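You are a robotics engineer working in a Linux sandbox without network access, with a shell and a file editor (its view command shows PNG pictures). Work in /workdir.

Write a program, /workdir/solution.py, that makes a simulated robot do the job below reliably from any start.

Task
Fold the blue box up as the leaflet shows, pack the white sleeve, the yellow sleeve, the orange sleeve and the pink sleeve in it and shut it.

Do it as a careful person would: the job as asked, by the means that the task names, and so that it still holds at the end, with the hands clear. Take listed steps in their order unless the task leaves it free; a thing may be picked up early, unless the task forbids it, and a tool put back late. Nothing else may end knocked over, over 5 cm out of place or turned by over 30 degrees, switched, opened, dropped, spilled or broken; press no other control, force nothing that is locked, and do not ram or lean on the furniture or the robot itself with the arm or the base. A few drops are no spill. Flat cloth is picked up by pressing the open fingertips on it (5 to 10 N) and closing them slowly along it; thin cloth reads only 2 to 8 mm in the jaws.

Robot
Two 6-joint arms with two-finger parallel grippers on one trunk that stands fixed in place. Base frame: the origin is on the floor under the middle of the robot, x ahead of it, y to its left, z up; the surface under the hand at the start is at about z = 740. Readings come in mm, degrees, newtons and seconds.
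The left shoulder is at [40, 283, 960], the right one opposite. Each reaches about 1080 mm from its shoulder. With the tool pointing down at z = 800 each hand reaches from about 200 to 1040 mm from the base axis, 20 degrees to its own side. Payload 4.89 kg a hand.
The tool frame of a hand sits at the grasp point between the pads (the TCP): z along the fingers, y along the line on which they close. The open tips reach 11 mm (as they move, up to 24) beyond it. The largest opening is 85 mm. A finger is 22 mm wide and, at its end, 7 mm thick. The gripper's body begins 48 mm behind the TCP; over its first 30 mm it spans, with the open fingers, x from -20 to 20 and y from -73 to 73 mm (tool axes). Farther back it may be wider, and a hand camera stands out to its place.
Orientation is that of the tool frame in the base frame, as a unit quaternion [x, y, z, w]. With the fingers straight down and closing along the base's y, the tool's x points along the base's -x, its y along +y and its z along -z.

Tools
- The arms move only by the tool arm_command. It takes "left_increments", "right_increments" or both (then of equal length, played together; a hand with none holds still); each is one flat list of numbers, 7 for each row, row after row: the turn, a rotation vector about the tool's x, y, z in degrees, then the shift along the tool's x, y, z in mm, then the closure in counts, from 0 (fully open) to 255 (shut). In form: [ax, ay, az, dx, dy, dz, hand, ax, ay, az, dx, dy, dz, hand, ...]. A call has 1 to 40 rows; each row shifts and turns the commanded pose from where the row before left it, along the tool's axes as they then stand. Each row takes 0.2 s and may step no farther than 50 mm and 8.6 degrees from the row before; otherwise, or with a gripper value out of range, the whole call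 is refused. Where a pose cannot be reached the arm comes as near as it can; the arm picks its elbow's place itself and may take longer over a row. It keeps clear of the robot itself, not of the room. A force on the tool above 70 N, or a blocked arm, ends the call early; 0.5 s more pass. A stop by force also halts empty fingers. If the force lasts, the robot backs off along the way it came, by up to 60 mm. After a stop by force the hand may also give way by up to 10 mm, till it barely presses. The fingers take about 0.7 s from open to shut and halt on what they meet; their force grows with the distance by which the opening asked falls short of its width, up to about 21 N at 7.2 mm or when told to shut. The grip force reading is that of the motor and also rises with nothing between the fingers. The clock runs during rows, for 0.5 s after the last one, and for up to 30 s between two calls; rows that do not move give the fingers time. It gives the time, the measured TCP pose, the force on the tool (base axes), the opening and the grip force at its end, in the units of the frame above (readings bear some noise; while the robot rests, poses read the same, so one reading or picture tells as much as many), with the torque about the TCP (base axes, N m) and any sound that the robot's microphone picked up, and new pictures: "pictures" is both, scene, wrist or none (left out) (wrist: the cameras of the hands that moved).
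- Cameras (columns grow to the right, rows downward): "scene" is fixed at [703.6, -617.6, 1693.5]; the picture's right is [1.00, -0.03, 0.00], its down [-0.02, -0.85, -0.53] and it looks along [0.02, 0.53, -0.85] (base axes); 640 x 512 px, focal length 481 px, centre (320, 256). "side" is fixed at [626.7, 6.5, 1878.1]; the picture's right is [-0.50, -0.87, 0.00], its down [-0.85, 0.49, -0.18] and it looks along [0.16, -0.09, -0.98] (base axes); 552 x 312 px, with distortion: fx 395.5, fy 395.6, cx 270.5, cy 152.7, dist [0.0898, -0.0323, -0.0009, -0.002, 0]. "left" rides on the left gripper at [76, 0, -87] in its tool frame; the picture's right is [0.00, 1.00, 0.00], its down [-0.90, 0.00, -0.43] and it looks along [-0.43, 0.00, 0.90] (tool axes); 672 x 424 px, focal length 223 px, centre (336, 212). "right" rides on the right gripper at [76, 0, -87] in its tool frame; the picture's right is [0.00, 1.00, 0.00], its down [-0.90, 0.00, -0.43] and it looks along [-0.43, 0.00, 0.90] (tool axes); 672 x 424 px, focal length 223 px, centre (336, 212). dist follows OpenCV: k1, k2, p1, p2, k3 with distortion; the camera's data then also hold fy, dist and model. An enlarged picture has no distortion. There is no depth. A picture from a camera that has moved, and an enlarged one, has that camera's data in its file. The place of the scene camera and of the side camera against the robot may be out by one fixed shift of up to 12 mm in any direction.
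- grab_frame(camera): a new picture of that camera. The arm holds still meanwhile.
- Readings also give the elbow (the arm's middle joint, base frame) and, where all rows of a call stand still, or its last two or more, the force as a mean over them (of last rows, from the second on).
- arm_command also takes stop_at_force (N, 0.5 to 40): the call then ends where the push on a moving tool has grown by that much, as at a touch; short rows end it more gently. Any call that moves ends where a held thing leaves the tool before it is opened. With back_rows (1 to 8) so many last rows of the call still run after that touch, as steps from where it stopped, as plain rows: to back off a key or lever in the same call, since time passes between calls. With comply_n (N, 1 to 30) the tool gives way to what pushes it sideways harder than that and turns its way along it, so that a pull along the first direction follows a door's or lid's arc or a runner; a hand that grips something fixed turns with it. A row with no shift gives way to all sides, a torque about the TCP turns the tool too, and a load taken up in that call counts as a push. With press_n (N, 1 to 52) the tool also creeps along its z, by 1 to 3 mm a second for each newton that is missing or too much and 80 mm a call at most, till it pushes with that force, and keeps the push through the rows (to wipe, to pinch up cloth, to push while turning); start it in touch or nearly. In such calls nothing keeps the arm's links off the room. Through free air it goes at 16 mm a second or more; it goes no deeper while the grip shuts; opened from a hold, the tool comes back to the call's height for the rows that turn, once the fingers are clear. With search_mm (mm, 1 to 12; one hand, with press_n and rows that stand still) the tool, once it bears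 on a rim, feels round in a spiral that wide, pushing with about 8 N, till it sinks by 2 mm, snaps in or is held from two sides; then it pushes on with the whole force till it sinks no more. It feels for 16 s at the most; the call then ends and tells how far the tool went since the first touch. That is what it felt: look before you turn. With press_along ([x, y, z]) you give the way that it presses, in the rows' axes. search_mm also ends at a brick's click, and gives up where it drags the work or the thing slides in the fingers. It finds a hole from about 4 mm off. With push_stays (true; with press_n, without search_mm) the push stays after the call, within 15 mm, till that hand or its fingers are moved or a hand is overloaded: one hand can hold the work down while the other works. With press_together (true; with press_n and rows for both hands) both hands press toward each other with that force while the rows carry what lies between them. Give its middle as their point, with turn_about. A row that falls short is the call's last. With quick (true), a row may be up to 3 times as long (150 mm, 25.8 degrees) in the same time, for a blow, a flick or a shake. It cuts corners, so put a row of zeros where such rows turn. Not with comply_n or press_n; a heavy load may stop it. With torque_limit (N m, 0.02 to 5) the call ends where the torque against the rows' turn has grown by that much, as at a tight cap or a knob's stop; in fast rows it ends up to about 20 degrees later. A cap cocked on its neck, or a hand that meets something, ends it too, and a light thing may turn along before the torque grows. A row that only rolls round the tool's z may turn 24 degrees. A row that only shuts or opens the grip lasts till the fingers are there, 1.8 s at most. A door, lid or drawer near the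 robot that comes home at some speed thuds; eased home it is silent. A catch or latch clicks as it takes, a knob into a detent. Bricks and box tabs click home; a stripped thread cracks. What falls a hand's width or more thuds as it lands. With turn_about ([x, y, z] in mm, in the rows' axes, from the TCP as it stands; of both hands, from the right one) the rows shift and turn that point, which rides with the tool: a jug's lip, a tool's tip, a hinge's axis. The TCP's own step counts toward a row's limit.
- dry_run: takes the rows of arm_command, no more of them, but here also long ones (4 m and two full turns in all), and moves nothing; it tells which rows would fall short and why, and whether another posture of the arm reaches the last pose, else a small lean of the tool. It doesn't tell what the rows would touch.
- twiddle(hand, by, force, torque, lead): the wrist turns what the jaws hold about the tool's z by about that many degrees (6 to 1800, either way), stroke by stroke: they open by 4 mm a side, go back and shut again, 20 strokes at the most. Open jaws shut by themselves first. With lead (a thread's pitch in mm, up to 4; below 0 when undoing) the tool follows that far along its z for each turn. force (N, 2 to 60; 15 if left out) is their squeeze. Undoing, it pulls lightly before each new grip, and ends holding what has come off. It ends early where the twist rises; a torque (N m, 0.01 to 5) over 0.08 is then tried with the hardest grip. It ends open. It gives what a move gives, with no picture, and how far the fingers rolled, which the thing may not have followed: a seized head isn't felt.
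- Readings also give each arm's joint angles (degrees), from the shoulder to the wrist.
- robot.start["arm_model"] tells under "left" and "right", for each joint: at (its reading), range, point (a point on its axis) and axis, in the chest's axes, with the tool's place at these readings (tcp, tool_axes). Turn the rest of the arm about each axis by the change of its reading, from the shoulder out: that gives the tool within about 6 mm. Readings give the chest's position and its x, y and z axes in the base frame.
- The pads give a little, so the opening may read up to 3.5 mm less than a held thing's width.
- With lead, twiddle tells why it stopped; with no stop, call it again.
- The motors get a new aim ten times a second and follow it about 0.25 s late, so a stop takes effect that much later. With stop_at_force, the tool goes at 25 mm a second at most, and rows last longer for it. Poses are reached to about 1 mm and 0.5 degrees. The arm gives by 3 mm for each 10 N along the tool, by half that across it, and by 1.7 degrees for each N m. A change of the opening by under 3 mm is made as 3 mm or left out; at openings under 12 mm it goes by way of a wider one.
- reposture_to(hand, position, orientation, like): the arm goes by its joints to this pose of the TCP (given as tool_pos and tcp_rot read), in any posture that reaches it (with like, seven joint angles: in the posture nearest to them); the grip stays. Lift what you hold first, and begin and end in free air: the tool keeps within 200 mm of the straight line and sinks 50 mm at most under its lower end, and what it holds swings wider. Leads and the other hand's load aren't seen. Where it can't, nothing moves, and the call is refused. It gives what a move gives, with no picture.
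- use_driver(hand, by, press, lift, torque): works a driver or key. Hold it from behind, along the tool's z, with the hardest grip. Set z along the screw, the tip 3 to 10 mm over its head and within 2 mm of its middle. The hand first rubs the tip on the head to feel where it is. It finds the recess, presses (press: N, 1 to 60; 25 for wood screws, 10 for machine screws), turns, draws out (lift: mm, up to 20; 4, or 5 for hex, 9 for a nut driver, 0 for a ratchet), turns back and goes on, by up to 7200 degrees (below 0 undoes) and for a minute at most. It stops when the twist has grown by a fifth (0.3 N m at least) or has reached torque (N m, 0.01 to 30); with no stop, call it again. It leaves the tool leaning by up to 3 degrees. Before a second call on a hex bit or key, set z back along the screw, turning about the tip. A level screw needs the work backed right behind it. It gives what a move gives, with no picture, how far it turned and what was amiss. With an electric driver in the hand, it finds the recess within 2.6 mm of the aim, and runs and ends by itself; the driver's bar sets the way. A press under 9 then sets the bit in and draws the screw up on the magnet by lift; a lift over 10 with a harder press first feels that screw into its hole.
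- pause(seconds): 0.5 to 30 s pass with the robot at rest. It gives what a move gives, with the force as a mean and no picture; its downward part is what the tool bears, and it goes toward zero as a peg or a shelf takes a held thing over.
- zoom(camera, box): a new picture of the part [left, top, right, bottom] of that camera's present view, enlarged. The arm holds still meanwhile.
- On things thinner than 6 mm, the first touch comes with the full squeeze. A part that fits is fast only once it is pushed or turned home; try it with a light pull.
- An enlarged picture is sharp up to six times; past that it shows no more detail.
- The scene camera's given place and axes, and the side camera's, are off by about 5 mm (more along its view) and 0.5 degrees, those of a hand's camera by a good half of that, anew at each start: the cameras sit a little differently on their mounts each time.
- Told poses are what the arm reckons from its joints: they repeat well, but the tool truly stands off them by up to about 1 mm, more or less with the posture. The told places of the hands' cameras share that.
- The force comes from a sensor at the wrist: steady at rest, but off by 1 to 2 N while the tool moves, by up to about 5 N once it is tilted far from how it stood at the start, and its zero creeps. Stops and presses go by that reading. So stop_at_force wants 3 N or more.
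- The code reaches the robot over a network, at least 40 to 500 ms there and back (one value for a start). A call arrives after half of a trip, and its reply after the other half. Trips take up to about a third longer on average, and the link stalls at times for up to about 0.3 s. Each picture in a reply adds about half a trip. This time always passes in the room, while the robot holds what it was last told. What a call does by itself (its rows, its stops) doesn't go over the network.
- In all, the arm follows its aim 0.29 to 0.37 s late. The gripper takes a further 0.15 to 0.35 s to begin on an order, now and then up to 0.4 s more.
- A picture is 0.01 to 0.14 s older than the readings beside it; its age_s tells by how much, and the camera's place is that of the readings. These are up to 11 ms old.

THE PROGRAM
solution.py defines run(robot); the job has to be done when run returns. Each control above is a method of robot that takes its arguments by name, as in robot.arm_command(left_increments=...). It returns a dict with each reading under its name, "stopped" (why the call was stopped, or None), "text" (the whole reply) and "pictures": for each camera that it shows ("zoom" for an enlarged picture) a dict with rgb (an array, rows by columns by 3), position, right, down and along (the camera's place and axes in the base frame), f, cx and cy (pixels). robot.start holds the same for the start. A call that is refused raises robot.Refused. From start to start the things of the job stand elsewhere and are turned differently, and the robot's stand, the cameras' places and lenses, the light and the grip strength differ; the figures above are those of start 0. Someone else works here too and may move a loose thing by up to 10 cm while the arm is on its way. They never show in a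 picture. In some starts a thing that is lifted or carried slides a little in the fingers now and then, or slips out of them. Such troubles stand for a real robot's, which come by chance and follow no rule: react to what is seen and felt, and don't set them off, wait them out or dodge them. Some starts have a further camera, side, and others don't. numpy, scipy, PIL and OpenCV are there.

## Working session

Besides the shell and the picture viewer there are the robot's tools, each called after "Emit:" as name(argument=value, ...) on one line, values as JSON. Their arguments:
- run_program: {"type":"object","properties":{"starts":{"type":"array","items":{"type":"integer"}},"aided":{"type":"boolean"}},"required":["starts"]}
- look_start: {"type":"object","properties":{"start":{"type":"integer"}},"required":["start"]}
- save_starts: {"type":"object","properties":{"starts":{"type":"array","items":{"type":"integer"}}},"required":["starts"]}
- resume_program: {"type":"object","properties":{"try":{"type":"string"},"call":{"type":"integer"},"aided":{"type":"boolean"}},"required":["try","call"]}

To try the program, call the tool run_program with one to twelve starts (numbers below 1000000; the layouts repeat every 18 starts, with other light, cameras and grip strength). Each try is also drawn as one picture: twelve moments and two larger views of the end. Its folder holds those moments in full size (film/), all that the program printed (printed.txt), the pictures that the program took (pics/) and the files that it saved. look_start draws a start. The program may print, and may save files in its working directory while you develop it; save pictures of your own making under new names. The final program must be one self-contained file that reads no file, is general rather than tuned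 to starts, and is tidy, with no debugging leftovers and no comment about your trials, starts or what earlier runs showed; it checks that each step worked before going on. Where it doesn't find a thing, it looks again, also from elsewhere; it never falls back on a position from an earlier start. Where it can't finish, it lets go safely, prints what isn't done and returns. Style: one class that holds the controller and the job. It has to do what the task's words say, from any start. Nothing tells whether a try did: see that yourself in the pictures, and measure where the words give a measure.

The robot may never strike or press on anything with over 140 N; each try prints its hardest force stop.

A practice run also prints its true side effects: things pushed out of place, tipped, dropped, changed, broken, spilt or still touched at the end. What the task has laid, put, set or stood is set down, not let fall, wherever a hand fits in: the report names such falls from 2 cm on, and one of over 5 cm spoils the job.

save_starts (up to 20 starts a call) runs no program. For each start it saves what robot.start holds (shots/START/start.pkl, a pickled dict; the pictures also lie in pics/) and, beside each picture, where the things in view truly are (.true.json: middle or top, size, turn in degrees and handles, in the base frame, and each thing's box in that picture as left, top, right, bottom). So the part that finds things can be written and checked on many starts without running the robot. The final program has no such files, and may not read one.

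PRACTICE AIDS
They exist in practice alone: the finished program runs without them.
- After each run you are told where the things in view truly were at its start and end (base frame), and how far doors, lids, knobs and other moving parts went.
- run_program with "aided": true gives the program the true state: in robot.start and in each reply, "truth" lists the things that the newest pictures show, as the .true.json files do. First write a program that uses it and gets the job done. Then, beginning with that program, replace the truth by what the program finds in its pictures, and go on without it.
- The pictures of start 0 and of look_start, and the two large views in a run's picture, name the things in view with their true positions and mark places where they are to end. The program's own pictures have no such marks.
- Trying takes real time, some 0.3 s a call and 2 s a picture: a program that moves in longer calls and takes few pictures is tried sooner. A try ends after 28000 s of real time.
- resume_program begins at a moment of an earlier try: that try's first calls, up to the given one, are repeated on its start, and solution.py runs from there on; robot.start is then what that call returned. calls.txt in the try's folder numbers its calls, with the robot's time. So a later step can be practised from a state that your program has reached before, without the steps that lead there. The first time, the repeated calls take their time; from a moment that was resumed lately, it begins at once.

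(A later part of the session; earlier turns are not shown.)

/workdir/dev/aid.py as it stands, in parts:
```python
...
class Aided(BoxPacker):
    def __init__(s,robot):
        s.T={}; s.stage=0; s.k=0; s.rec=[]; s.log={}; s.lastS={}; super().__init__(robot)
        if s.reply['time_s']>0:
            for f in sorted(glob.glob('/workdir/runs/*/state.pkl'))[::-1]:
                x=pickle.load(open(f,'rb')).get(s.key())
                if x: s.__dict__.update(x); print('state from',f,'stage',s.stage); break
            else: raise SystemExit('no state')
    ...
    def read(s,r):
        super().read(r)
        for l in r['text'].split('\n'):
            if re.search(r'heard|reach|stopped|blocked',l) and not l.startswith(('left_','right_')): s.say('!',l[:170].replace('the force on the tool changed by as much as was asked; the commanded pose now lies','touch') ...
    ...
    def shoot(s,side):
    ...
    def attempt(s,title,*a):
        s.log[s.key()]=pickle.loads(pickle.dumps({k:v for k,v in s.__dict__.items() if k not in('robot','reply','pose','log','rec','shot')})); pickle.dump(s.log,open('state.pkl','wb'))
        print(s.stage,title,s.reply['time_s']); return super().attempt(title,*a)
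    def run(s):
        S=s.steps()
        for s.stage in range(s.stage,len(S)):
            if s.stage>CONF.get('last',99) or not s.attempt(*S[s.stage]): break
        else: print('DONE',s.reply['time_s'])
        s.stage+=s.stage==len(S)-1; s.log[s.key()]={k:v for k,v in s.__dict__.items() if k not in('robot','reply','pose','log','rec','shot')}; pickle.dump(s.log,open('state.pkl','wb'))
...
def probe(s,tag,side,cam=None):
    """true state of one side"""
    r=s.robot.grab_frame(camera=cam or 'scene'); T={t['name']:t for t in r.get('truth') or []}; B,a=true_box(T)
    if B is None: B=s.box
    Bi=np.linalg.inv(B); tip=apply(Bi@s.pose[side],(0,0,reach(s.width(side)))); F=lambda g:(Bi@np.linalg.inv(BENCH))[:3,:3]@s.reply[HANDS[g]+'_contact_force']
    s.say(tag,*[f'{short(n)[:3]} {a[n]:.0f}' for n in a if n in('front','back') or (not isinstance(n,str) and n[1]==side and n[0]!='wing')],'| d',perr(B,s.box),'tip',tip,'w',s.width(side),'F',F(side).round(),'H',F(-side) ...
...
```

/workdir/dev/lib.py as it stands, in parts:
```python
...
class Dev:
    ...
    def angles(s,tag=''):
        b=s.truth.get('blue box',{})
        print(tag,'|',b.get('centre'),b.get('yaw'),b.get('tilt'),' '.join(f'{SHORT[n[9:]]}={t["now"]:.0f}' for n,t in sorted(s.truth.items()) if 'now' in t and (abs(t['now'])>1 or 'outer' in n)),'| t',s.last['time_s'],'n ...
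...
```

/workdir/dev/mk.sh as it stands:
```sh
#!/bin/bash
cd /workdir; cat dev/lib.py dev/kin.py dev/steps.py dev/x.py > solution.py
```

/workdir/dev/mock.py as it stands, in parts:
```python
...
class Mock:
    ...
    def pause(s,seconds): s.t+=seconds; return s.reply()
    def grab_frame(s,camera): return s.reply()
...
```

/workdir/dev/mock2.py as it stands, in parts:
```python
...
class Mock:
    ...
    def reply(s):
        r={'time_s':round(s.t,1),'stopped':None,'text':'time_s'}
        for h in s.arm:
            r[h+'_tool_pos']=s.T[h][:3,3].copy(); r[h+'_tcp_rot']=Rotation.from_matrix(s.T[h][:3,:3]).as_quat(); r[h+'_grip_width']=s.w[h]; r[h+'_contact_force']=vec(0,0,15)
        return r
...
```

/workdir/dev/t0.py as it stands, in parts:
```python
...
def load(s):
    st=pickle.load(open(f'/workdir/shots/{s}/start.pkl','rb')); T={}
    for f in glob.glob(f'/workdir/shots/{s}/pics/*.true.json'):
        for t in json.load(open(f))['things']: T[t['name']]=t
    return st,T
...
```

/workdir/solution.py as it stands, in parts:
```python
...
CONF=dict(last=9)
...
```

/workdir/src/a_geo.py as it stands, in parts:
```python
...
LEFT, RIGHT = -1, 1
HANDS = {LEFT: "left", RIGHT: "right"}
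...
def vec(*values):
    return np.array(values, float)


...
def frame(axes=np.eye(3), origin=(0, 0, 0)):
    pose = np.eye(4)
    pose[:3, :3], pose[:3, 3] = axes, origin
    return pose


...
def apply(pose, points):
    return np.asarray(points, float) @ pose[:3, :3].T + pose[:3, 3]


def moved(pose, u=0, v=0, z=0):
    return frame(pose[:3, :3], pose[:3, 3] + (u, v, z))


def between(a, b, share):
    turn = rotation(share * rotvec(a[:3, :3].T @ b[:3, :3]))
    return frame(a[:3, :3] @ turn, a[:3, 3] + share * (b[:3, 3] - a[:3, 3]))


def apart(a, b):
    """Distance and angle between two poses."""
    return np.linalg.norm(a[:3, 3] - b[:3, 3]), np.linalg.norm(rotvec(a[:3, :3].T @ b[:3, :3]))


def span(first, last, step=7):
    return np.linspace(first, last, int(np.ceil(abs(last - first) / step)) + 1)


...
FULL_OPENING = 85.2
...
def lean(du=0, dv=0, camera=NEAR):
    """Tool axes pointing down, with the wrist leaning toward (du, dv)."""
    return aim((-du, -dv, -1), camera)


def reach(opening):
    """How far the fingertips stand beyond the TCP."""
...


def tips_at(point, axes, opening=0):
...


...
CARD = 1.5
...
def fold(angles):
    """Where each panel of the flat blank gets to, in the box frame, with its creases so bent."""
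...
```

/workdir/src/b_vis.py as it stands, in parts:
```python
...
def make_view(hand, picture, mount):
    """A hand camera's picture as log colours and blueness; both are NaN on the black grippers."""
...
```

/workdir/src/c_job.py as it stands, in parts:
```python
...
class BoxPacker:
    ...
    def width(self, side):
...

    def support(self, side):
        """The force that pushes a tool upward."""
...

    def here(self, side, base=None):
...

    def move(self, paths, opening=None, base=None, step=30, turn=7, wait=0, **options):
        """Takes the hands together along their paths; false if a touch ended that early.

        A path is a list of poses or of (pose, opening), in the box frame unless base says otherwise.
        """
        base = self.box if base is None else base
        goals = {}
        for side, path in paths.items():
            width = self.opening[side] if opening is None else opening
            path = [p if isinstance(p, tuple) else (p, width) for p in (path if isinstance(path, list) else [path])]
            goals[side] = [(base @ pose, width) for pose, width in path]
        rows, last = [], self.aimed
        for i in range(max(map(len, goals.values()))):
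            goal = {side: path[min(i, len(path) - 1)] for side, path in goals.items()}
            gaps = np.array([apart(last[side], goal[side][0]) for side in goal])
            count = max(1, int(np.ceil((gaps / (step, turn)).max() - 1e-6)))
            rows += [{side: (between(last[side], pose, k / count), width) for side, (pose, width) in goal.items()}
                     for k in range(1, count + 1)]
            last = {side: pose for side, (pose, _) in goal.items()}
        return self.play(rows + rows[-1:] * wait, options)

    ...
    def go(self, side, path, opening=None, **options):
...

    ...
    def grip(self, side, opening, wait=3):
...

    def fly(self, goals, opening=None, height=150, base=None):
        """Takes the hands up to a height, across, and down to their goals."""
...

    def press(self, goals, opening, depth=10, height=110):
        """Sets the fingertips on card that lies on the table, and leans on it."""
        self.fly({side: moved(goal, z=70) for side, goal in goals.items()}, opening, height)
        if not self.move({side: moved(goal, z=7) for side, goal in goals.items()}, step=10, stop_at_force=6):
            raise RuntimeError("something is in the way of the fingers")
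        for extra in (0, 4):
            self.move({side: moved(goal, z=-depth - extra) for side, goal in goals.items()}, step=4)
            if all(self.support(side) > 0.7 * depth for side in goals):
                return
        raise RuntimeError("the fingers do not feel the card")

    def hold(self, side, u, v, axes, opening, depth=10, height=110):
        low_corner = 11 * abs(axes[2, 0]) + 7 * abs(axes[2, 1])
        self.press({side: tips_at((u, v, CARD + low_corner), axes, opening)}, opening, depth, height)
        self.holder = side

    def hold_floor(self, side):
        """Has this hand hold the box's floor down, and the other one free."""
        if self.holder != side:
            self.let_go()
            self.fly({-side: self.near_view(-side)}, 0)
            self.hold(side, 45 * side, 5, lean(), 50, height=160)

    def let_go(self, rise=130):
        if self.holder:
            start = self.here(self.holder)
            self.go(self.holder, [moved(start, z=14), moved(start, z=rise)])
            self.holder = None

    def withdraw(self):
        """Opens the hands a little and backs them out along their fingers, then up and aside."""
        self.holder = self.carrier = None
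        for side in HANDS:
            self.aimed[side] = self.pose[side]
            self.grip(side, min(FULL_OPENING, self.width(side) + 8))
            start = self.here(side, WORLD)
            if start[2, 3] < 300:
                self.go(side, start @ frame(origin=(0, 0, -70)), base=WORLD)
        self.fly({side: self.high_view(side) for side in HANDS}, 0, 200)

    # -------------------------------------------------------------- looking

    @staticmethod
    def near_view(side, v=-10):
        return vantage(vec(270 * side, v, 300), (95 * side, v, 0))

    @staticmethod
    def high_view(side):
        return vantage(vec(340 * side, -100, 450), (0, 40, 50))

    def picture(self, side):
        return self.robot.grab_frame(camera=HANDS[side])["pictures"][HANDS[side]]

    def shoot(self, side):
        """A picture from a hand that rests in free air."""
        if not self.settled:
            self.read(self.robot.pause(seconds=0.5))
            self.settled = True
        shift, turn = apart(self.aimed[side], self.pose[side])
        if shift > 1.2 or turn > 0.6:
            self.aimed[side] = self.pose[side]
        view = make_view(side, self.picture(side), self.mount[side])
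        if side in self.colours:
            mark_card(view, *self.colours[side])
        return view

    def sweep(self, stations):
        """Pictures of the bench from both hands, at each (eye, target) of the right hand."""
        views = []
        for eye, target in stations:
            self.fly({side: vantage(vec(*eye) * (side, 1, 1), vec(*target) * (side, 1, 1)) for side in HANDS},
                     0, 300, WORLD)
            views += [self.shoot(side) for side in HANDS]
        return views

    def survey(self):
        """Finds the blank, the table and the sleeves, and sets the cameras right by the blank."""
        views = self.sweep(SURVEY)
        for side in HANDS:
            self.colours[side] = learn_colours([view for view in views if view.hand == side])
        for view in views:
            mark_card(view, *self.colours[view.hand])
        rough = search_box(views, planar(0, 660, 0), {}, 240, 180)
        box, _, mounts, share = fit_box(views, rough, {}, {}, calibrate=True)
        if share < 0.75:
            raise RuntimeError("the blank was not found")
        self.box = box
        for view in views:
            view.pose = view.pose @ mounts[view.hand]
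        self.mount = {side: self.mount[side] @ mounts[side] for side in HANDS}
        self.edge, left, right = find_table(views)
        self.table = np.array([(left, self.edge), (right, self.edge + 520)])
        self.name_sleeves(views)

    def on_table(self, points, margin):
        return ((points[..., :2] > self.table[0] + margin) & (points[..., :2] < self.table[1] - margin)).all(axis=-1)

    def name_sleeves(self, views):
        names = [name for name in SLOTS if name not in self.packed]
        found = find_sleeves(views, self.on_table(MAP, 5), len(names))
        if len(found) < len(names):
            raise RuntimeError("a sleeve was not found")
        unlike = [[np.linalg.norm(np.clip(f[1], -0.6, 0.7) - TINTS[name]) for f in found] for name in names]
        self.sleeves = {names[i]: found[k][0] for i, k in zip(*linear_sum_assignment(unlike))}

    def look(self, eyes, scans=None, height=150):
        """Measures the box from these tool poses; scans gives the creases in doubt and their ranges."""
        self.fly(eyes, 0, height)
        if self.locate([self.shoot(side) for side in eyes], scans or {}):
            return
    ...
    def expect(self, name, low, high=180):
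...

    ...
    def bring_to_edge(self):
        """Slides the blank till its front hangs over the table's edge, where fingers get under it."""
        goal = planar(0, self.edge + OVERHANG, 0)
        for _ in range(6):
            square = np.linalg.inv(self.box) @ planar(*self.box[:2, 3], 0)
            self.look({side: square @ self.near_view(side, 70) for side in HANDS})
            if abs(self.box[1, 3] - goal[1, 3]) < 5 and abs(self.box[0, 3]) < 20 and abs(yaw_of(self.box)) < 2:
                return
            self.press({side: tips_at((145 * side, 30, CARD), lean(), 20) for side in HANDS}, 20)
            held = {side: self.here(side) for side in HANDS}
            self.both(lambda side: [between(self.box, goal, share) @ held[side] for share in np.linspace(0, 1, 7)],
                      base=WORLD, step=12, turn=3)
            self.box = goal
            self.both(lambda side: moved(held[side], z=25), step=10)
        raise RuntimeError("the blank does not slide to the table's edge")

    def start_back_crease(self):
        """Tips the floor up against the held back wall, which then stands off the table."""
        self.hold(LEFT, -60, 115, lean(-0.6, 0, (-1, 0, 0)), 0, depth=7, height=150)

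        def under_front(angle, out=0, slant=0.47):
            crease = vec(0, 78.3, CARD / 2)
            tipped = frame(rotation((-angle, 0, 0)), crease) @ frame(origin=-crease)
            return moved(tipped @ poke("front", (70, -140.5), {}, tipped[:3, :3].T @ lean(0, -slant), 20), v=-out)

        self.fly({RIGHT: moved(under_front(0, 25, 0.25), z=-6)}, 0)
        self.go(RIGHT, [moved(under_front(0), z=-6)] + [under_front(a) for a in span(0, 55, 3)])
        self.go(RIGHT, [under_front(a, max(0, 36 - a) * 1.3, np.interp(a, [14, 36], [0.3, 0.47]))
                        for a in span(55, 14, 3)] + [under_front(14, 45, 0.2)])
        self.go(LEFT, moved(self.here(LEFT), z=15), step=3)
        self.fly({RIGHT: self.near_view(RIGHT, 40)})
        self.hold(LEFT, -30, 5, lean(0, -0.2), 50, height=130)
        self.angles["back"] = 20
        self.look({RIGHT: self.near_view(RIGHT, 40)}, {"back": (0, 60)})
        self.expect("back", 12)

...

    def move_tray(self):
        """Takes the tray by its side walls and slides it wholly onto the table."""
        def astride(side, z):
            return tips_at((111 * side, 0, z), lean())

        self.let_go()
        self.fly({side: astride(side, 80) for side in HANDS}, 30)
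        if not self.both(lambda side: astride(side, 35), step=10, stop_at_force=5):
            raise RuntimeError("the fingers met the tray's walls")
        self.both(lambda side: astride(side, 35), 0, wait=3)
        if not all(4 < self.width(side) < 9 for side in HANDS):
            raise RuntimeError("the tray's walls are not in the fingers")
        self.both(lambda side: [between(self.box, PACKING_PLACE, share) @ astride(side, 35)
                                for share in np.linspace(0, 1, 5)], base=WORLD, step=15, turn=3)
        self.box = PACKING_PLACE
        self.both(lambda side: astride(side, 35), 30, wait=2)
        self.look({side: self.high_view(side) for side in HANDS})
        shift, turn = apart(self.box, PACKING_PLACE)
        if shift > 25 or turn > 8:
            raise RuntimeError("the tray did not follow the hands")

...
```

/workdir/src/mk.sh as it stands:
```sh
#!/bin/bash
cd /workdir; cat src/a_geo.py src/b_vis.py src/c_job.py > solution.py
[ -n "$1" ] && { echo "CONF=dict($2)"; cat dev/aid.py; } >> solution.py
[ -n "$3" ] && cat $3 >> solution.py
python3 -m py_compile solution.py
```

View /workdir/dev/v.png

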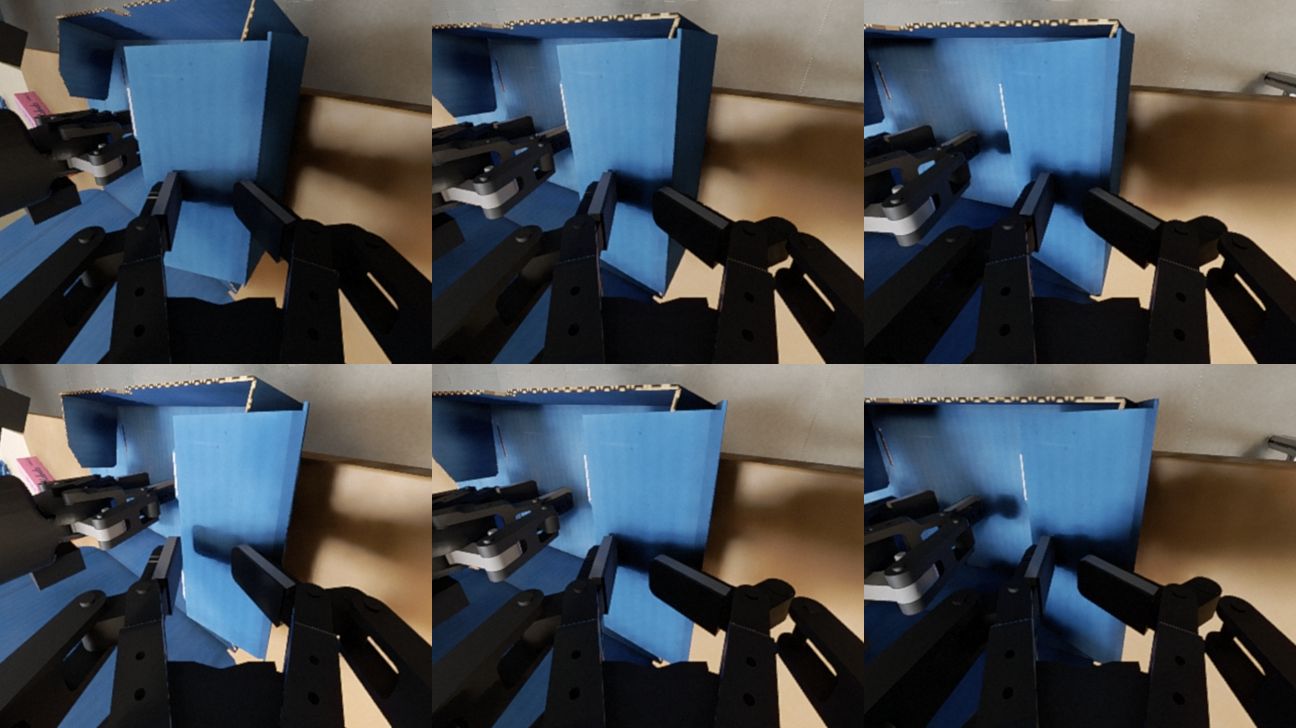

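```bash
cd /workdir && python3 - <<'E'
import re
p='src/c_job.py'; s=open(p).read()
# holding with a lasting push
old=s[s.index('    def hold(self, side'):s.index('    def hold_floor')]
new='''    def bear_down(self, side, force):
        """Has a hand push straight down, and keep doing so while the other one works."""
        down = -self.aimed[side][2, :3]
        self.go(side, self.here(side), wait=4, press_n=force, press_along=down.tolist(), push_stays=True)
        self.holder = side
        if self.support(side) < force / 2:
            raise RuntimeError("the fingers do not feel the card")

    def hold(self, side, u, v, axes, opening, force=15, height=110):
        """Holds card down that lies on the table."""
        low_corner = 11 * abs(axes[2, 0]) + 7 * abs(axes[2, 1])
        self.touch_down({side: tips_at((u, v, CARD + low_corner), axes, opening)}, opening, height)
        self.bear_down(side, force)

'''
s=s.replace(old,new)
old=s[s.index('    def press(self, goals'):s.index('    def bear_down')]
new='''    def touch_down(self, goals, opening, height=110):
        self.fly({side: moved(goal, z=70) for side, goal in goals.items()}, opening, height)
        if not self.move({side: moved(goal, z=7) for side, goal in goals.items()}, step=10, stop_at_force=6):
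            raise RuntimeError("something is in the way of the fingers")
        self.move({side: moved(goal, z=-2) for side, goal in goals.items()}, step=4)

'''
s=s.replace(old,new)
old=s[s.index('    def let_go('):s.index('    def withdraw')]
new='''    def hold_ears(self, side):
        """Has this hand hold both ears of its side down, which draws the front and back walls upright."""
        def on_ears(wall, above=0):
            _, v, z = apply(fold({"back": wall, ("back ear", side): 90})["back ear", side], (166 * side, 132.5, 0))
            opening = min(2 * v - 7, FULL_OPENING)
            return tips_at((115 * side, 0, z + above), lean(camera=(side, 0, 0)), opening), opening

        self.let_go()
        start, opening = on_ears(66, 12)
        self.fly({side: start}, opening)
        self.go(side, [on_ears(wall) for wall in span(66, 93, 2)])
        self.bear_down(side, 15)
        if self.tips(side)[2] < 44:
            raise RuntimeError("the fingers slipped off the ears")

    def let_go(self, rise=130):
        side, self.holder = self.holder, None
        if side:
            self.aimed[side] = self.pose[side]
            start = self.here(side)
            self.go(side, [moved(start, z=14), moved(start, z=rise)])
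            self.settle(side)

'''
s=s.replace(old,new)
old=s[s.index('    def shoot(self, side)'):s.index('        view = make_view(side')]
new='''    def shoot(self, side):
        self.settle(side)
'''
s=s.replace(old,new)
s=s.replace('''    def move(self, paths''','''    def tips(self, side):
        """Where the fingertips are, in the box frame."""
        return apply(np.linalg.inv(self.box) @ self.pose[side], (0, 0, reach(self.width(side))))

    def settle(self, side):
        """Waits till a hand in free air is at rest, and takes its aim from where it stands."""
        if not self.settled:
            self.read(self.robot.pause(seconds=0.5))
            self.settled = True
        shift, turn = apart(self.aimed[side], self.pose[side])
        if shift > 1.2 or turn > 0.6:
            self.aimed[side] = self.pose[side]

    def move(self, paths''')
s=s.replace('''            self.press({side: tips_at((145 * side, 30, CARD), lean(), 20) for side in HANDS}, 20)
            held = {side: self.here(side) for side in HANDS}
''','''            self.touch_down({side: tips_at((145 * side, 30, CARD), lean(), 20) for side in HANDS}, 20)
            held = {side: moved(self.here(side), z=-8) for side in HANDS}
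            self.move(held, step=4)
''')
s=s.replace("lean(-0.6, 0, (-1, 0, 0)), 0, depth=7, height=150)","lean(-0.6, 0, (-1, 0, 0)), 0, force=11, height=150)")
s=s.replace('''        self.go(LEFT, moved(self.here(LEFT), z=15), step=3)
''','''        self.let_go(20)
''')
old=s[s.index('    @staticmethod\n    def claw'):s.index('    def move_tray')]
new='''    @staticmethod
    def claw(side, wall, bend, wide=False):
        """Pose and opening with one fingertip on the inner wall and the other behind the outer wall."""
        inner = ("inner", side)
        pose = fold({("outer", side): wall, ("top", side): min(bend, 90), inner: max(0, bend - 90)})[inner]
        u, _, z = apply(pose, (np.interp(bend, [100, 150], [218, 234]) * side, 0, -4.5)) * (side, 1, 1)
        tilt, wall = np.radians([np.interp(wall + bend, [150, 180, 200, 212], [52, 24, 8, 0]), wall])
        opening = 68 if wide else ((114.5 - u) * np.sin(wall) + z * np.cos(wall)) / np.sin(wall + tilt) - 3.5
        u, z = (u, z) + (opening / 2 + 3.5) * vec(np.cos(tilt), -np.sin(tilt))
        return tips_at((u * side, 0, z), lean(np.tan(tilt) * side), opening), opening

    def roll_side_wall(self, side):
        """Rolls the inner wall down over the ears and presses its tabs into the floor."""
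        def stroke(*stations, wide=False):
            return [self.claw(side, *(vec(*a) + (vec(*b) - a) * share), wide) for a, b in zip(stations, stations[1:])
                    for share in np.linspace(0, 1, int(np.abs(vec(*b) - a).max() / 5) + 2)]

        def over_wall(z, opening):
            return tips_at((111 * side, 0, z), lean(), opening), opening

        if self.angles.get(("inner", -side), 0) > 80:
            self.hold_floor(-side)
        else:
            self.hold_ears(-side)
        self.probe('held',side)
        wall, bend = self.angles["outer", side], self.angles["top", side]
        hooked = max(bend + 8, 66)
        start, opening = self.claw(side, wall - 12, bend - 5, True)
        self.fly({side: start}, opening, 140)
        self.go(side, stroke((wall - 12, bend - 5), (152 - hooked, hooked), wide=True))
        self.probe('pushed',side); self.robot.grab_frame(camera=HANDS[side])
        self.go(side, self.claw(side, 152 - hooked, hooked, True), wait=1)
        closed, narrow = self.claw(side, 152 - hooked, hooked)
        self.go(side, [(between(self.here(side), closed, share), opening + share * (narrow - opening))
                       for share in np.linspace(0, 1, 6)], wait=1)
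        self.probe('closed',side); self.robot.grab_frame(camera=HANDS[side])
        S=[(152 - hooked, hooked), (89, max(hooked, 90)), (89, 110), (89,130),(89,150),(89, 165)]
        for a,b in zip(S,S[1:]):
            if not self.go(side, stroke(a,b), stop_at_force=20):
                raise RuntimeError("the inner wall is stuck")
            self.probe(str(b),side)
            if b[1] in(110,150): self.robot.grab_frame(camera=HANDS[side])
        self.go(side, self.claw(side, 90, 180)[0], 0, wait=5)
        self.probe('shut',side); self.robot.grab_frame(camera=HANDS[side])
        doubled = 4 < self.width(side) < 9
        self.grip(side, 30, wait=2)
        self.go(side, [over_wall(80, 30), over_wall(80, 0), over_wall(72, 0), over_wall(68, 0)], step=15)
        self.probe('over',side); self.robot.grab_frame(camera=HANDS[side])
        self.go(side, over_wall(57, 0), step=3, wait=1)
        self.probe('pressed',side)
        self.go(side, over_wall(85, 0))
        self.angles.update({(name, side): 90 for name in ("front ear", "back ear", "outer", "top", "inner")})
        self.angles.update(front=88, back=88)
        self.look({side: self.near_view(side)}, {("outer", side): (30, 90), ("inner", side): (0, 90)})
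        self.expect(("outer", side), 82)
        self.expect(("inner", side), 75)
        if not doubled:
            raise RuntimeError("the inner wall did not close on the outer one")

'''
s=s.replace(old,new)
open(p,'w').write(s)
p='dev/aid.py'; s=open(p).read()
s=s.replace("if s.stage>CONF.get('last',99) or not s.attempt(*S[s.stage]): break","if s.stage>CONF.get('last',99) or not s.attempt(*S[s.stage]): break")
s=s.replace("print(s.stage,title,s.reply['time_s']); return super().attempt(title,*a)","""print(s.stage,title,s.reply['time_s'])
        if CONF.get('once'): a[0](*a[1:]); return True
        return super().attempt(title,*a)""")
open(p,'w').write(s)
E
cat dev/mock2.py | head -60; src/mk.sh aid "last=9,once=1"
```

```text
import sys,pickle,json,glob
src=''.join(open('/workdir/src/'+f).read() for f in('a_geo.py','b_vis.py','c_job.py')); exec(compile(src,'SRC','exec')); LINES=src.split('\n')
old={}; exec(open('/workdir/dev/lib.py').read()+open('/workdir/dev/kin.py').read()+'import cv2\n'+open('/workdir/dev/clear.py').read().split('def clearance')[0],old)
Arm,gapf,cloud=old['Arm'],old['gap'],old['cloud']
np.set_printoptions(precision=1,suppress=True,linewidth=200)
EDGE={**{k:530 for k in(0,1,6,7,13,15,17)},**{k:480 for k in(2,3,4,8,9,12)},**{k:430 for k in(5,10,11,14,16)}}
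TY={0:100,1:-50,2:-50,3:50,4:0,5:-100,6:0,7:-50,8:-50,9:-50,10:50,11:100,12:50,13:50,14:100,15:50,16:-50,17:0}
DT={}
for n in PANELS:
    im=np.ones((900,900),np.uint8); cv2.fillPoly(im,[np.round((outline(n)[:,:2]+450)*16).astype(np.int32)],0,shift=4); DT[n]=cv2.distanceTransform(im,cv2.DIST_L2,5)
LOW=[]; BI=np.linalg.inv(BENCH)
def caller():
    f=sys._getframe(); chain=[]
    while f:
        if f.f_code.co_filename=='SRC': chain.append(f)
        f=f.f_back
    names=[f.f_code.co_name for f in chain]
    f=[f for f in chain if f.f_code.co_name not in('play','move','go','both','grip','fly','press','hold','look','overview','hold_floor','let_go','set_down')][0]
    return f.f_code.co_name+': '+LINES[f.f_lineno-1].strip()[:48],names
class Mock:
    class Refused(Exception): pass
    def __init__(s,k):
        st=pickle.load(open(f'/workdir/shots/{k}/start.pkl','rb')); s.edge=EDGE[k%18]
        s.arm={h:Arm(st['arm_model'][h],vec(0,0,960)) for h in('left','right')}
        s.q={h:s.arm[h].q0.copy() for h in s.arm}; s.T={h:s.arm[h].T0.copy() for h in s.arm}; s.w={h:85. for h in s.arm}; s.t=0; s.start=s.reply(); s.n=0; s.pics=0; s.rng={h:[s.q[h].copy(),s.q[h].copy()] for h in s.arm}
    def reply(s):
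        r={'time_s':round(s.t,1),'stopped':None,'text':'time_s'}
        for h in s.arm:
            r[h+'_tool_pos']=s.T[h][:3,3].copy(); r[h+'_tcp_rot']=Rotation.from_matrix(s.T[h][:3,:3]).as_quat(); r[h+'_grip_width']=s.w[h]; r[h+'_contact_force']=vec(0,0,15)
        return r
    def arm_command(s,left_increments=None,right_increments=None,**k):
        s.n+=1; inc={h:np.array(v).reshape(-1,7) for h,v in(('left',left_increments),('right',right_increments)) if v is not None}; W={}; J=s.job
        who,names=caller()
        def warn(key,val):
            if key not in W or val<W[key]: W[key]=val
        F={n:J.box@P for n,P in fold(J.angles).items()}
        N=len(next(iter(inc.values())))
        for i in range(N):
            s.t+=max(.2,max(np.linalg.norm(v[i,3:6]) for v in inc.values())/25 if 'stop_at_force' in k else 0)
            for h in inc:
                r=inc[h][i]
                if np.linalg.norm(r[:3])>8.6 or np.linalg.norm(r[3:6])>50: warn('ROW',0)
                s.T[h]=s.T[h]@frame(rotation(r[:3]),r[3:6]); s.w[h]=85.2*(1-r[6]/255); q0=s.q[h]
                s.q[h],e=s.arm[h].ik(s.T[h],s.q[h]); m=s.arm[h].margin(s.q[h]); s.rng[h]=[np.minimum(s.rng[h][0],s.q[h]),np.maximum(s.rng[h][1],s.q[h])]
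                if e>1: warn(h[0]+' noreach',-round(e))
                if m.min()<8: warn(f'{h[0]} j{np.argmin(m)}',round(m.min()))
                if np.abs(s.q[h]-q0).max()>22: warn(h[0]+' fast',-round(np.abs(s.q[h]-q0).max()))
                if abs(np.sin(np.radians(s.q[h][4])))<.25: warn(h[0]+' sing',round(abs(s.q[h][4])))
                if FULL:
                    X=apply(BI@s.T[h],np.vstack(list(cloud(s.w[h]).values()))[::3])
                    if J.stage>=2 and J.stage<=12: LOW.append(apply(np.linalg.inv(planar(0,s.edge+OVERHANG,0)),X[X[:,2]<48][::5]) if J.stage>2 else np.zeros((0,3)))
                    if 'fly' in names and J.stage>0:
                        for n in PANELS:
                            L=(X-F[n][:3,3])@F[n][:3,:3]; ij=np.clip(np.round(L[:,:2]+450).astype(int),0,899); d=np.hypot(DT[n][ij[:,1],ij[:,0]],L[:,2]).min()-.75
                            if d<8: warn(f'{h[0]} {n} @{"end" if i>=N-2 else "start" if i<2 else "mid"}',round(d))
            C={h:s.arm[h].capsules(s.q[h],s.w[h]) for h in s.arm}; g=gapf(C['left'],C['right'])
            if g[0]<25: warn(f'gap {g[1:]}',g[0])
            for h in inc:
                for n,(a,b,r) in C[h].items():
                    for p in(a,b):
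```

Emit:
resume_program(try="038_start3", call=142, aided=true)

```text
start 3: the program ran to its end; ended at 396 s after 41 calls; force stops 0; side effects: dozen box right front ear is still touched; dozen box right back ear is still touched; picture: runs/040_start3/film.png
truly, at the start (base frame, mm): blue box middle [682.0, -28.0, 741.0], turned -140.0 degrees; white sleeve middle [601.0, 242.0, 762.0], turned 55.0 degrees; blue box inside top [685.0, -31.0, 742.0], turned -140.0 degrees; yellow sleeve middle [661.0, 439.0, 762.0], turned 72.0 degrees; orange sleeve middle [590.0, -322.0, 762.0], turned -10.0 degrees; pink sleeve middle [627.0, -528.0, 762.0], turned -110.0 degrees; blue box right back ear middle [639.0, -205.0, 741.0], turned to 0.0 degrees (shut 90.0, open 0.0); blue box right lid wing middle [726.0, -281.0, 741.0], turned to 0.0 degrees (shut 90.0, open 0.0); blue box right inner wall middle [521.0, -164.0, 741.0], turned to 0.0 degrees (shut 90.0, open 0.0); blue box right wall top middle [546.0, -142.0, 741.0], turned to 0.0 degrees (shut 90.0, open 0.0); blue box right outer wall middle [571.0, -121.0, 741.0], turned to 0.0 degrees (shut 90.0, open 0.0); blue box left front ear middle [724.0, 149.0, 741.0], turned to -0.0 degrees (shut 90.0, open 0.0); blue box back wall middle [753.0, -112.0, 741.0], turned to -0.0 degrees (shut 90.0, open 0.0); blue box front wall middle [612.0, 56.0, 741.0], turned to 0.0 degrees (shut 90.0, open 0.0); blue box lid middle [822.0, -195.0, 741.0], turned to 0.0 degrees (shut 90.0, open 0.0); blue box right front ear middle [500.0, -40.0, 741.0], turned to -0.0 degrees (shut 90.0, open 0.0)
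truly, at the end (base frame, mm): blue box middle [531.0, 0.0, 741.0], turned -88.0 degrees; white sleeve middle [769.0, 316.0, 762.0], turned -30.0 degrees; blue box inside top [535.0, 0.0, 742.0], turned -88.0 degrees; yellow sleeve middle [661.0, 439.0, 762.0], turned 72.0 degrees; orange sleeve middle [704.0, -403.0, 762.0], turned -30.0 degrees; pink sleeve middle [627.0, -528.0, 762.0], turned -110.0 degrees; blue box right front ear middle [492.0, -116.0, 770.0], turned to 83.7 degrees (shut 90.0, open 0.0); blue box right back ear middle [576.0, -114.0, 770.0], turned to 83.2 degrees (shut 90.0, open 0.0); blue box right outer wall middle [535.0, -145.0, 741.0], turned to 0.0 degrees (shut 90.0, open 0.0); blue box right wall top middle [536.0, -178.0, 741.0], turned to 0.6 degrees (shut 90.0, open 0.0); blue box right lid wing middle [601.0, -127.0, 884.0], turned to -0.0 degrees (shut 90.0, open 0.0); blue box right inner wall middle [537.0, -211.0, 741.0], turned to -0.0 degrees (shut 90.0, open 0.0); blue box left lid wing middle [594.0, 131.0, 884.0], turned to -1.1 degrees (shut 90.0, open 0.0); blue box front wall middle [453.0, -3.0, 772.0], turned to 91.3 degrees (shut 90.0, open 0.0); blue box back wall middle [608.0, 2.0, 772.0], turned to 91.3 degrees (shut 90.0, open 0.0); blue box lid middle [598.0, 2.0, 880.0], turned to 6.2 degrees (shut 90.0, open 0.0)
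truly, parts that move: blue box right back ear turns from 90 (shut) to 0 (open) degrees: 0 at the start, 0 to 84.3 on the way, 83.2 at the end; blue box right lid wing turns from 90 (shut) to 0 (open) degrees: 0 at the start, 0 to 1.3 on the way, -0 at the end; blue box right inner wall turns from 90 (shut) to 0 (open) degrees: 0 at the start, 0 to 0 on the way, -0 at the end; blue box right wall top turns from 90 (shut) to 0 (open) degrees: 0 at the start, 0 to 0.7 on the way, 0.6 at the end; blue box right outer wall turns from 90 (shut) to 0 (open) degrees: 0 at the start, 0 to 0.6 on the way, 0 at the end; blue box left front ear turns from 90 (shut) to 0 (open) degrees: -0 at the start, -0 to 89.7 on the way, 89.7 at the end; blue box back wall turns from 90 (shut) to 0 (open) degrees: -0 at the start, -0 to 91.3 on the way, 91.3 at the end; blue box front wall turns from 90 (shut) to 0 (open) degrees: 0 at the start, 0 to 91.3 on the way, 91.3 at the end
state from /workdir/runs/039_start3/state.pkl stage 9
9 roll the left wall in 330.8
  [332] ! stopped in row 4 (right hand): the held thing left the tool; the commanded pose is now the measured one
  [356] held fro 91 bac 89 | d [0.6 1.  0.4] tip [-163.1  -10.   218.5] w 0.0 F [-0. -1. -1.] H [ 1. -2. 16.]
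  [364] pushed top 70 inn 4 out 77 feL 90 beL 89 | d [1.  1.3 0.2] tip [-107.1   -0.1   58.9] w 68.5 F [-1. -1.  1.] H [-0. -1. 14.]
  [368] closed top 66 inn 4 out 82 feL 90 beL 89 | d [0.7 1.3 0.2] tip [-101.4   -1.3   63.4] w 51.4 F [-2. -1. -1.] H [ 1. -2. 14.]
  [371] (89, 90) top 81 inn 6 out 88 feL 90 beL 90 | d [0.7 1.3 0.2] tip [-95.2  -1.   57.8] w 44.8 F [-1. -1.  0.] H [-0. -1. 12.]
  [373] (89, 110) top 93 inn 10 out 88 feL 90 beL 90 | d [0.7 1.3 0.2] tip [-94.6  -1.   51.8] w 44.8 F [-0.  1.  1.] H [-1.  0. 15.]
  [376] (89, 130) inn 32 top 93 out 88 feL 90 beL 90 | d [0.7 1.3 0.2] tip [-94.8  -1.5  37.6] w 42.2 F [-0. -0.  3.] H [-1.  0. 15.]
  [378] (89, 150) inn 48 out 90 top 100 feL 90 beL 90 | d [0.7 1.3 0.2] tip [-98.3  -0.9  19.5] w 32.6 F [0. 0. 2.] H [-1.  0. 15.]
  [380] ! stopped in row 5 (left hand): the held thing left the tool; the commanded pose is now the measured one
  [381] (89, 165) inn 63 out 90 top 100 feL 90 beL 90 | d [1.  1.3 0.2] tip [-104.5   -0.9   12.7] w 20.4 F [ 2. -1.  0.] H [-1.  0. 15.]
  [383] shut inn 107 out 90 top 73 feL 90 beL 90 | d [-0.3  2.  -0. ] tip [-111.1   -1.2   13. ] w 6.3 F [-2. -1. 12.] H [-0.  0. 14.]
  [388] over top 73 inn 106 out 90 feL 90 beL 90 | d [-0.3  2.  -0. ] tip [-110.4   -2.2   67.9] w 0.0 F [ 0. -0.  0.] H [-0.  0. 14.]
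  [390] pressed top 73 inn 106 out 90 feL 90 beL 90 | d [-0.3  2.  -0. ] tip [-110.4   -2.5   64. ] w 0.0 F [-1. -7. 17.] H [-0.  1. 14.]
  [396] box [  0. 531.   2.] err [ 1.1 -0.1  0.1] outL ?90 innL ?90 beR 83+11
```

```bash
cd /workdir && python3 - <<'E'
p='dev/aid.py'; s=open(p).read()
s=s.replace("        if s.reply['time_s']>0:\n","""        if CONF.get('state'):
            L=pickle.load(open(glob.glob(f"/workdir/runs/{CONF['state'][0]}*/state.pkl")[0],'rb'))
            s.__dict__.update([x for x in L.values() if x['stage']==CONF['state'][1]][0]); s.aimed=dict(s.pose); s.opening={g:s.width(g) for g in HANDS}
        elif s.reply['time_s']>0:
""")
open(p,'w').write(s)
E
cat > dev/x1.py <<'E'
def run(robot):
    s=Aided(robot); side=LEFT
    for f in (12,18,24,30,36,44):
        s.go(side,s.here(side),0,wait=4,press_n=f); s.probe(f'press {f}',side)
        if 'click' in s.reply['text']: break
E
src/mk.sh aid "state=('040',9)" dev/x1.py; tail -22 runs/040_start3/calls.txt
```

```text
162 373.1 s grab_frame
163 375.7 s arm_command
164 375.8 s grab_frame
165 377.8 s arm_command
166 377.8 s grab_frame
167 378.0 s grab_frame
168 379.7 s arm_command
169 380.7 s arm_command
170 380.7 s grab_frame
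171 382.7 s arm_command
172 382.8 s grab_frame
173 382.9 s grab_frame
174 385.3 s arm_command
175 388.4 s arm_command
176 388.5 s grab_frame
177 388.7 s grab_frame
178 390.4 s arm_command
179 390.5 s grab_frame
180 391.5 s arm_command
181 395.0 s arm_command
182 396.1 s pause
183 396.2 s grab_frame
```

Emit:
resume_program(try="040_start3", call=178, aided=true)

```text
start 3: the program ran to its end; ended at 402 s after 12 calls; force stops 0; side effects: dozen box right back ear is still touched; dozen box left roll is still touched; dozen box right front ear is still touched; picture: runs/041_start3/film.png
truly, at the start (base frame, mm): blue box middle [682.0, -28.0, 741.0], turned -140.0 degrees; white sleeve middle [601.0, 242.0, 762.0], turned 55.0 degrees; blue box inside top [685.0, -31.0, 742.0], turned -140.0 degrees; yellow sleeve middle [661.0, 439.0, 762.0], turned 72.0 degrees; orange sleeve middle [590.0, -322.0, 762.0], turned -10.0 degrees; pink sleeve middle [627.0, -528.0, 762.0], turned -110.0 degrees; blue box right back ear middle [639.0, -205.0, 741.0], turned to 0.0 degrees (shut 90.0, open 0.0); blue box right lid wing middle [726.0, -281.0, 741.0], turned to 0.0 degrees (shut 90.0, open 0.0); blue box right inner wall middle [521.0, -164.0, 741.0], turned to 0.0 degrees (shut 90.0, open 0.0); blue box right wall top middle [546.0, -142.0, 741.0], turned to 0.0 degrees (shut 90.0, open 0.0); blue box right outer wall middle [571.0, -121.0, 741.0], turned to 0.0 degrees (shut 90.0, open 0.0); blue box left front ear middle [724.0, 149.0, 741.0], turned to -0.0 degrees (shut 90.0, open 0.0); blue box back wall middle [753.0, -112.0, 741.0], turned to -0.0 degrees (shut 90.0, open 0.0); blue box front wall middle [612.0, 56.0, 741.0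], turned to 0.0 degrees (shut 90.0, open 0.0); blue box lid middle [822.0, -195.0, 741.0], turned to 0.0 degrees (shut 90.0, open 0.0); blue box right front ear middle [500.0, -40.0, 741.0], turned to -0.0 degrees (shut 90.0, open 0.0)
truly, at the end (base frame, mm): blue box middle [531.0, 0.0, 741.0], turned -88.0 degrees; white sleeve middle [769.0, 316.0, 762.0], turned -30.0 degrees; blue box inside top [535.0, 0.0, 742.0], turned -88.0 degrees; yellow sleeve middle [661.0, 439.0, 762.0], turned 72.0 degrees; orange sleeve middle [704.0, -403.0, 762.0], turned -30.0 degrees; pink sleeve middle [627.0, -528.0, 762.0], turned -110.0 degrees; blue box left wall top middle [528.0, 111.0, 804.0], turned to 74.2 degrees (shut 90.0, open 0.0); blue box left inner wall middle [528.0, 108.0, 774.0], turned to 104.5 degrees (shut 90.0, open 0.0); blue box right front ear middle [492.0, -116.0, 770.0], turned to 84.0 degrees (shut 90.0, open 0.0); blue box left outer wall middle [528.0, 113.0, 772.0], turned to 89.8 degrees (shut 90.0, open 0.0); blue box right back ear middle [576.0, -114.0, 770.0], turned to 83.5 degrees (shut 90.0, open 0.0); blue box left front ear middle [486.0, 110.0, 770.0], turned to 89.7 degrees (shut 90.0, open 0.0); blue box left back ear middle [570.0, 112.0, 770.0], turned to 89.7 degrees (shut 90.0, open 0.0); blue box right outer wall middle [535.0, -145.0, 741.0], turned to 0.0 degrees (shut 90.0, open 0.0); blue box left lid wing middle [594.0, 130.0, 884.0], turned to -1.1 degrees (shut 90.0, open 0.0); blue box right wall top middle [536.0, -178.0, 741.0], turned to 0.6 degrees (shut 90.0, open 0.0)
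truly, parts that move: blue box right back ear turns from 90 (shut) to 0 (open) degrees: 0 at the start, 0 to 84.3 on the way, 83.5 at the end; blue box right lid wing turns from 90 (shut) to 0 (open) degrees: 0 at the start, 0 to 1.3 on the way, -0 at the end; blue box right inner wall turns from 90 (shut) to 0 (open) degrees: 0 at the start, 0 to 0 on the way, -0 at the end; blue box right wall top turns from 90 (shut) to 0 (open) degrees: 0 at the start, 0 to 0.7 on the way, 0.6 at the end; blue box right outer wall turns from 90 (shut) to 0 (open) degrees: 0 at the start, 0 to 0.6 on the way, 0 at the end; blue box left front ear turns from 90 (shut) to 0 (open) degrees: -0 at the start, -0 to 89.7 on the way, 89.7 at the end; blue box back wall turns from 90 (shut) to 0 (open) degrees: -0 at the start, -0 to 89 on the way, 89 at the end; blue box front wall turns from 90 (shut) to 0 (open) degrees: 0 at the start, 0 to 91.3 on the way, 91.3 at the end
  [392] press 12 top 73 inn 106 out 90 feL 90 beL 90 | d [-0.3  2.  -0. ] tip [-110.3   -2.4   64.3] w 0.0 F [-2. -3. 13.] H [-0.  1. 14.]
  [394] press 18 top 73 inn 106 out 90 feL 90 beL 90 | d [-0.3  2.  -0. ] tip [-110.3   -2.4   64.2] w 0.0 F [-2. -5. 17.] H [ 0.  1. 14.]
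  [396] press 24 top 74 inn 105 out 90 feL 90 beL 90 | d [-0.3  2.  -0. ] tip [-110.2   -2.3   64.1] w 0.0 F [-3. -6. 25.] H [-0.  1. 14.]
  [398] press 30 top 74 inn 105 out 90 feL 90 beL 90 | d [ 0.1  2.3 -0.3] tip [-110.5   -2.9   64. ] w 0.0 F [-4. -8. 32.] H [ 0.  1. 16.]
  [400] press 36 top 74 inn 105 out 90 feL 90 beL 90 | d [ 0.1  2.3 -0.3] tip [-110.4   -2.7   63.9] w 0.0 F [-5. -8. 35.] H [ 1.  0. 14.]
  [401] press 44 top 74 inn 104 out 90 feL 90 beL 90 | d [ 0.1  2.3 -0.3] tip [-110.5   -2.7   63.5] w 0.0 F [ -6. -11.  45.] H [-0.  0. 14.]
```

```bash
cd /workdir && cat > dev/x1.py <<'E'
def run(robot):
    s=Aided(robot); side=LEFT
    for f in (15,22,30,38,46):
        s.go(side,s.here(side),0,wait=4,press_n=f); s.probe(f'press {f}',side)
        if 'click' in s.reply['text']: break
    print(s.reply['left_grip_force'])
E
src/mk.sh aid "state=('040',9)" dev/x1.py
```

```text
(no output)
```

Emit:
resume_program(try="040_start3", call=171, aided=true)

```text
start 3: the program ran to its end; ended at 392 s after 10 calls; force stops 0; side effects: dozen box right back ear is still touched; dozen box left side is still touched; dozen box left inner is still touched; dozen box right front ear is still touched; picture: runs/042_start3/film.png
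truly, at the start (base frame, mm): blue box middle [682.0, -28.0, 741.0], turned -140.0 degrees; white sleeve middle [601.0, 242.0, 762.0], turned 55.0 degrees; blue box inside top [685.0, -31.0, 742.0], turned -140.0 degrees; yellow sleeve middle [661.0, 439.0, 762.0], turned 72.0 degrees; orange sleeve middle [590.0, -322.0, 762.0], turned -10.0 degrees; pink sleeve middle [627.0, -528.0, 762.0], turned -110.0 degrees; blue box right back ear middle [639.0, -205.0, 741.0], turned to 0.0 degrees (shut 90.0, open 0.0); blue box right lid wing middle [726.0, -281.0, 741.0], turned to 0.0 degrees (shut 90.0, open 0.0); blue box right inner wall middle [521.0, -164.0, 741.0], turned to 0.0 degrees (shut 90.0, open 0.0); blue box right wall top middle [546.0, -142.0, 741.0], turned to 0.0 degrees (shut 90.0, open 0.0); blue box right outer wall middle [571.0, -121.0, 741.0], turned to 0.0 degrees (shut 90.0, open 0.0); blue box left front ear middle [724.0, 149.0, 741.0], turned to -0.0 degrees (shut 90.0, open 0.0); blue box back wall middle [753.0, -112.0, 741.0], turned to -0.0 degrees (shut 90.0, open 0.0); blue box front wall middle [612.0, 56.0, 741.0], turned to 0.0 degrees (shut 90.0, open 0.0); blue box lid middle [822.0, -195.0, 741.0], turned to 0.0 degrees (shut 90.0, open 0.0); blue box right front ear middle [500.0, -40.0, 741.0], turned to -0.0 degrees (shut 90.0, open 0.0)
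truly, at the end (base frame, mm): blue box middle [531.0, 0.0, 741.0], turned -88.0 degrees; white sleeve middle [769.0, 316.0, 762.0], turned -30.0 degrees; blue box inside top [535.0, 0.0, 742.0], turned -88.0 degrees; yellow sleeve middle [661.0, 439.0, 762.0], turned 72.0 degrees; orange sleeve middle [704.0, -403.0, 762.0], turned -30.0 degrees; pink sleeve middle [627.0, -528.0, 762.0], turned -110.0 degrees; blue box left inner wall middle [528.0, 108.0, 773.0], turned to 102.0 degrees (shut 90.0, open 0.0); blue box left outer wall middle [528.0, 113.0, 772.0], turned to 90.0 degrees (shut 90.0, open 0.0); blue box left wall top middle [528.0, 110.0, 803.0], turned to 78.3 degrees (shut 90.0, open 0.0); blue box left front ear middle [486.0, 109.0, 770.0], turned to 89.7 degrees (shut 90.0, open 0.0); blue box left back ear middle [570.0, 112.0, 770.0], turned to 89.7 degrees (shut 90.0, open 0.0); blue box right front ear middle [492.0, -116.0, 770.0], turned to 83.7 degrees (shut 90.0, open 0.0); blue box right back ear middle [576.0, -114.0, 770.0], turned to 83.3 degrees (shut 90.0, open 0.0); blue box right outer wall middle [535.0, -145.0, 741.0], turned to 0.0 degrees (shut 90.0, open 0.0); blue box right wall top middle [536.0, -178.0, 741.0], turned to 0.6 degrees (shut 90.0, open 0.0); blue box right lid wing middle [600.0, -127.0, 884.0], turned to -0.0 degrees (shut 90.0, open 0.0)
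truly, parts that move: blue box right back ear turns from 90 (shut) to 0 (open) degrees: 0 at the start, 0 to 84.3 on the way, 83.3 at the end; blue box right lid wing turns from 90 (shut) to 0 (open) degrees: 0 at the start, 0 to 1.3 on the way, -0 at the end; blue box right inner wall turns from 90 (shut) to 0 (open) degrees: 0 at the start, 0 to 0 on the way, -0 at the end; blue box right wall top turns from 90 (shut) to 0 (open) degrees: 0 at the start, 0 to 0.7 on the way, 0.6 at the end; blue box right outer wall turns from 90 (shut) to 0 (open) degrees: 0 at the start, 0 to 0.6 on the way, 0 at the end; blue box left front ear turns from 90 (shut) to 0 (open) degrees: -0 at the start, -0 to 89.7 on the way, 89.7 at the end; blue box back wall turns from 90 (shut) to 0 (open) degrees: -0 at the start, -0 to 89 on the way, 89 at the end; blue box front wall turns from 90 (shut) to 0 (open) degrees: 0 at the start, 0 to 91.3 on the way, 91.3 at the end
  [384] press 15 inn 107 out 90 top 73 feL 90 beL 90 | d [ 0.  2. -0.] tip [-111.4   -1.    13.1] w 6.3 F [-1. -1. 12.] H [ 0.  1. 14.]
  [386] press 22 inn 107 out 90 top 74 feL 90 beL 90 | d [ 0.  2. -0.] tip [-111.3   -0.9   13.1] w 6.3 F [-2. -5. 21.] H [-0.  0. 14.]
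  [388] press 30 inn 106 out 90 top 74 feL 90 beL 90 | d [ 0.  2. -0.] tip [-111.3   -0.8   13. ] w 6.3 F [-4. -7. 30.] H [-0.  0. 14.]
  [390] press 38 inn 105 out 90 top 75 feL 90 beL 90 | d [ 0.1  2.3 -0.3] tip [-111.2   -1.4   12.9] w 6.3 F [-4. -7. 36.] H [ 0. -0. 15.]
  [392] press 46 inn 102 out 90 top 78 feL 90 beL 90 | d [ 0.1  2.3 -0.3] tip [-111.2   -1.2   12.4] w 6.3 F [ -6. -12.  49.] H [ 0. -0. 14.]
42.9
```

```bash
cd /workdir && cat > dev/x1.py <<'E'
def run(robot):
    s=Aided(robot); side=LEFT
    P=lambda z:tips_at((111*side,0,z),lean())
    for w in (5.5,4.5,3.5,2):
        s.go(side,P(20),20,wait=2)
        s.go(side,P(20),w,wait=4); s.probe(f"grip {w} {s.reply['left_grip_force']}",side)
        s.go(side,P(8),step=2); s.probe('wipe',side)
        if 'click' in s.reply['text']: break
        s.go(side,P(0),step=2); s.probe('wipe',side)
        if 'click' in s.reply['text']: break
        s.go(side,s.here(side),20,wait=2)
E
src/mk.sh aid "state=('040',9)" dev/x1.py
```

```text
(no output)
```

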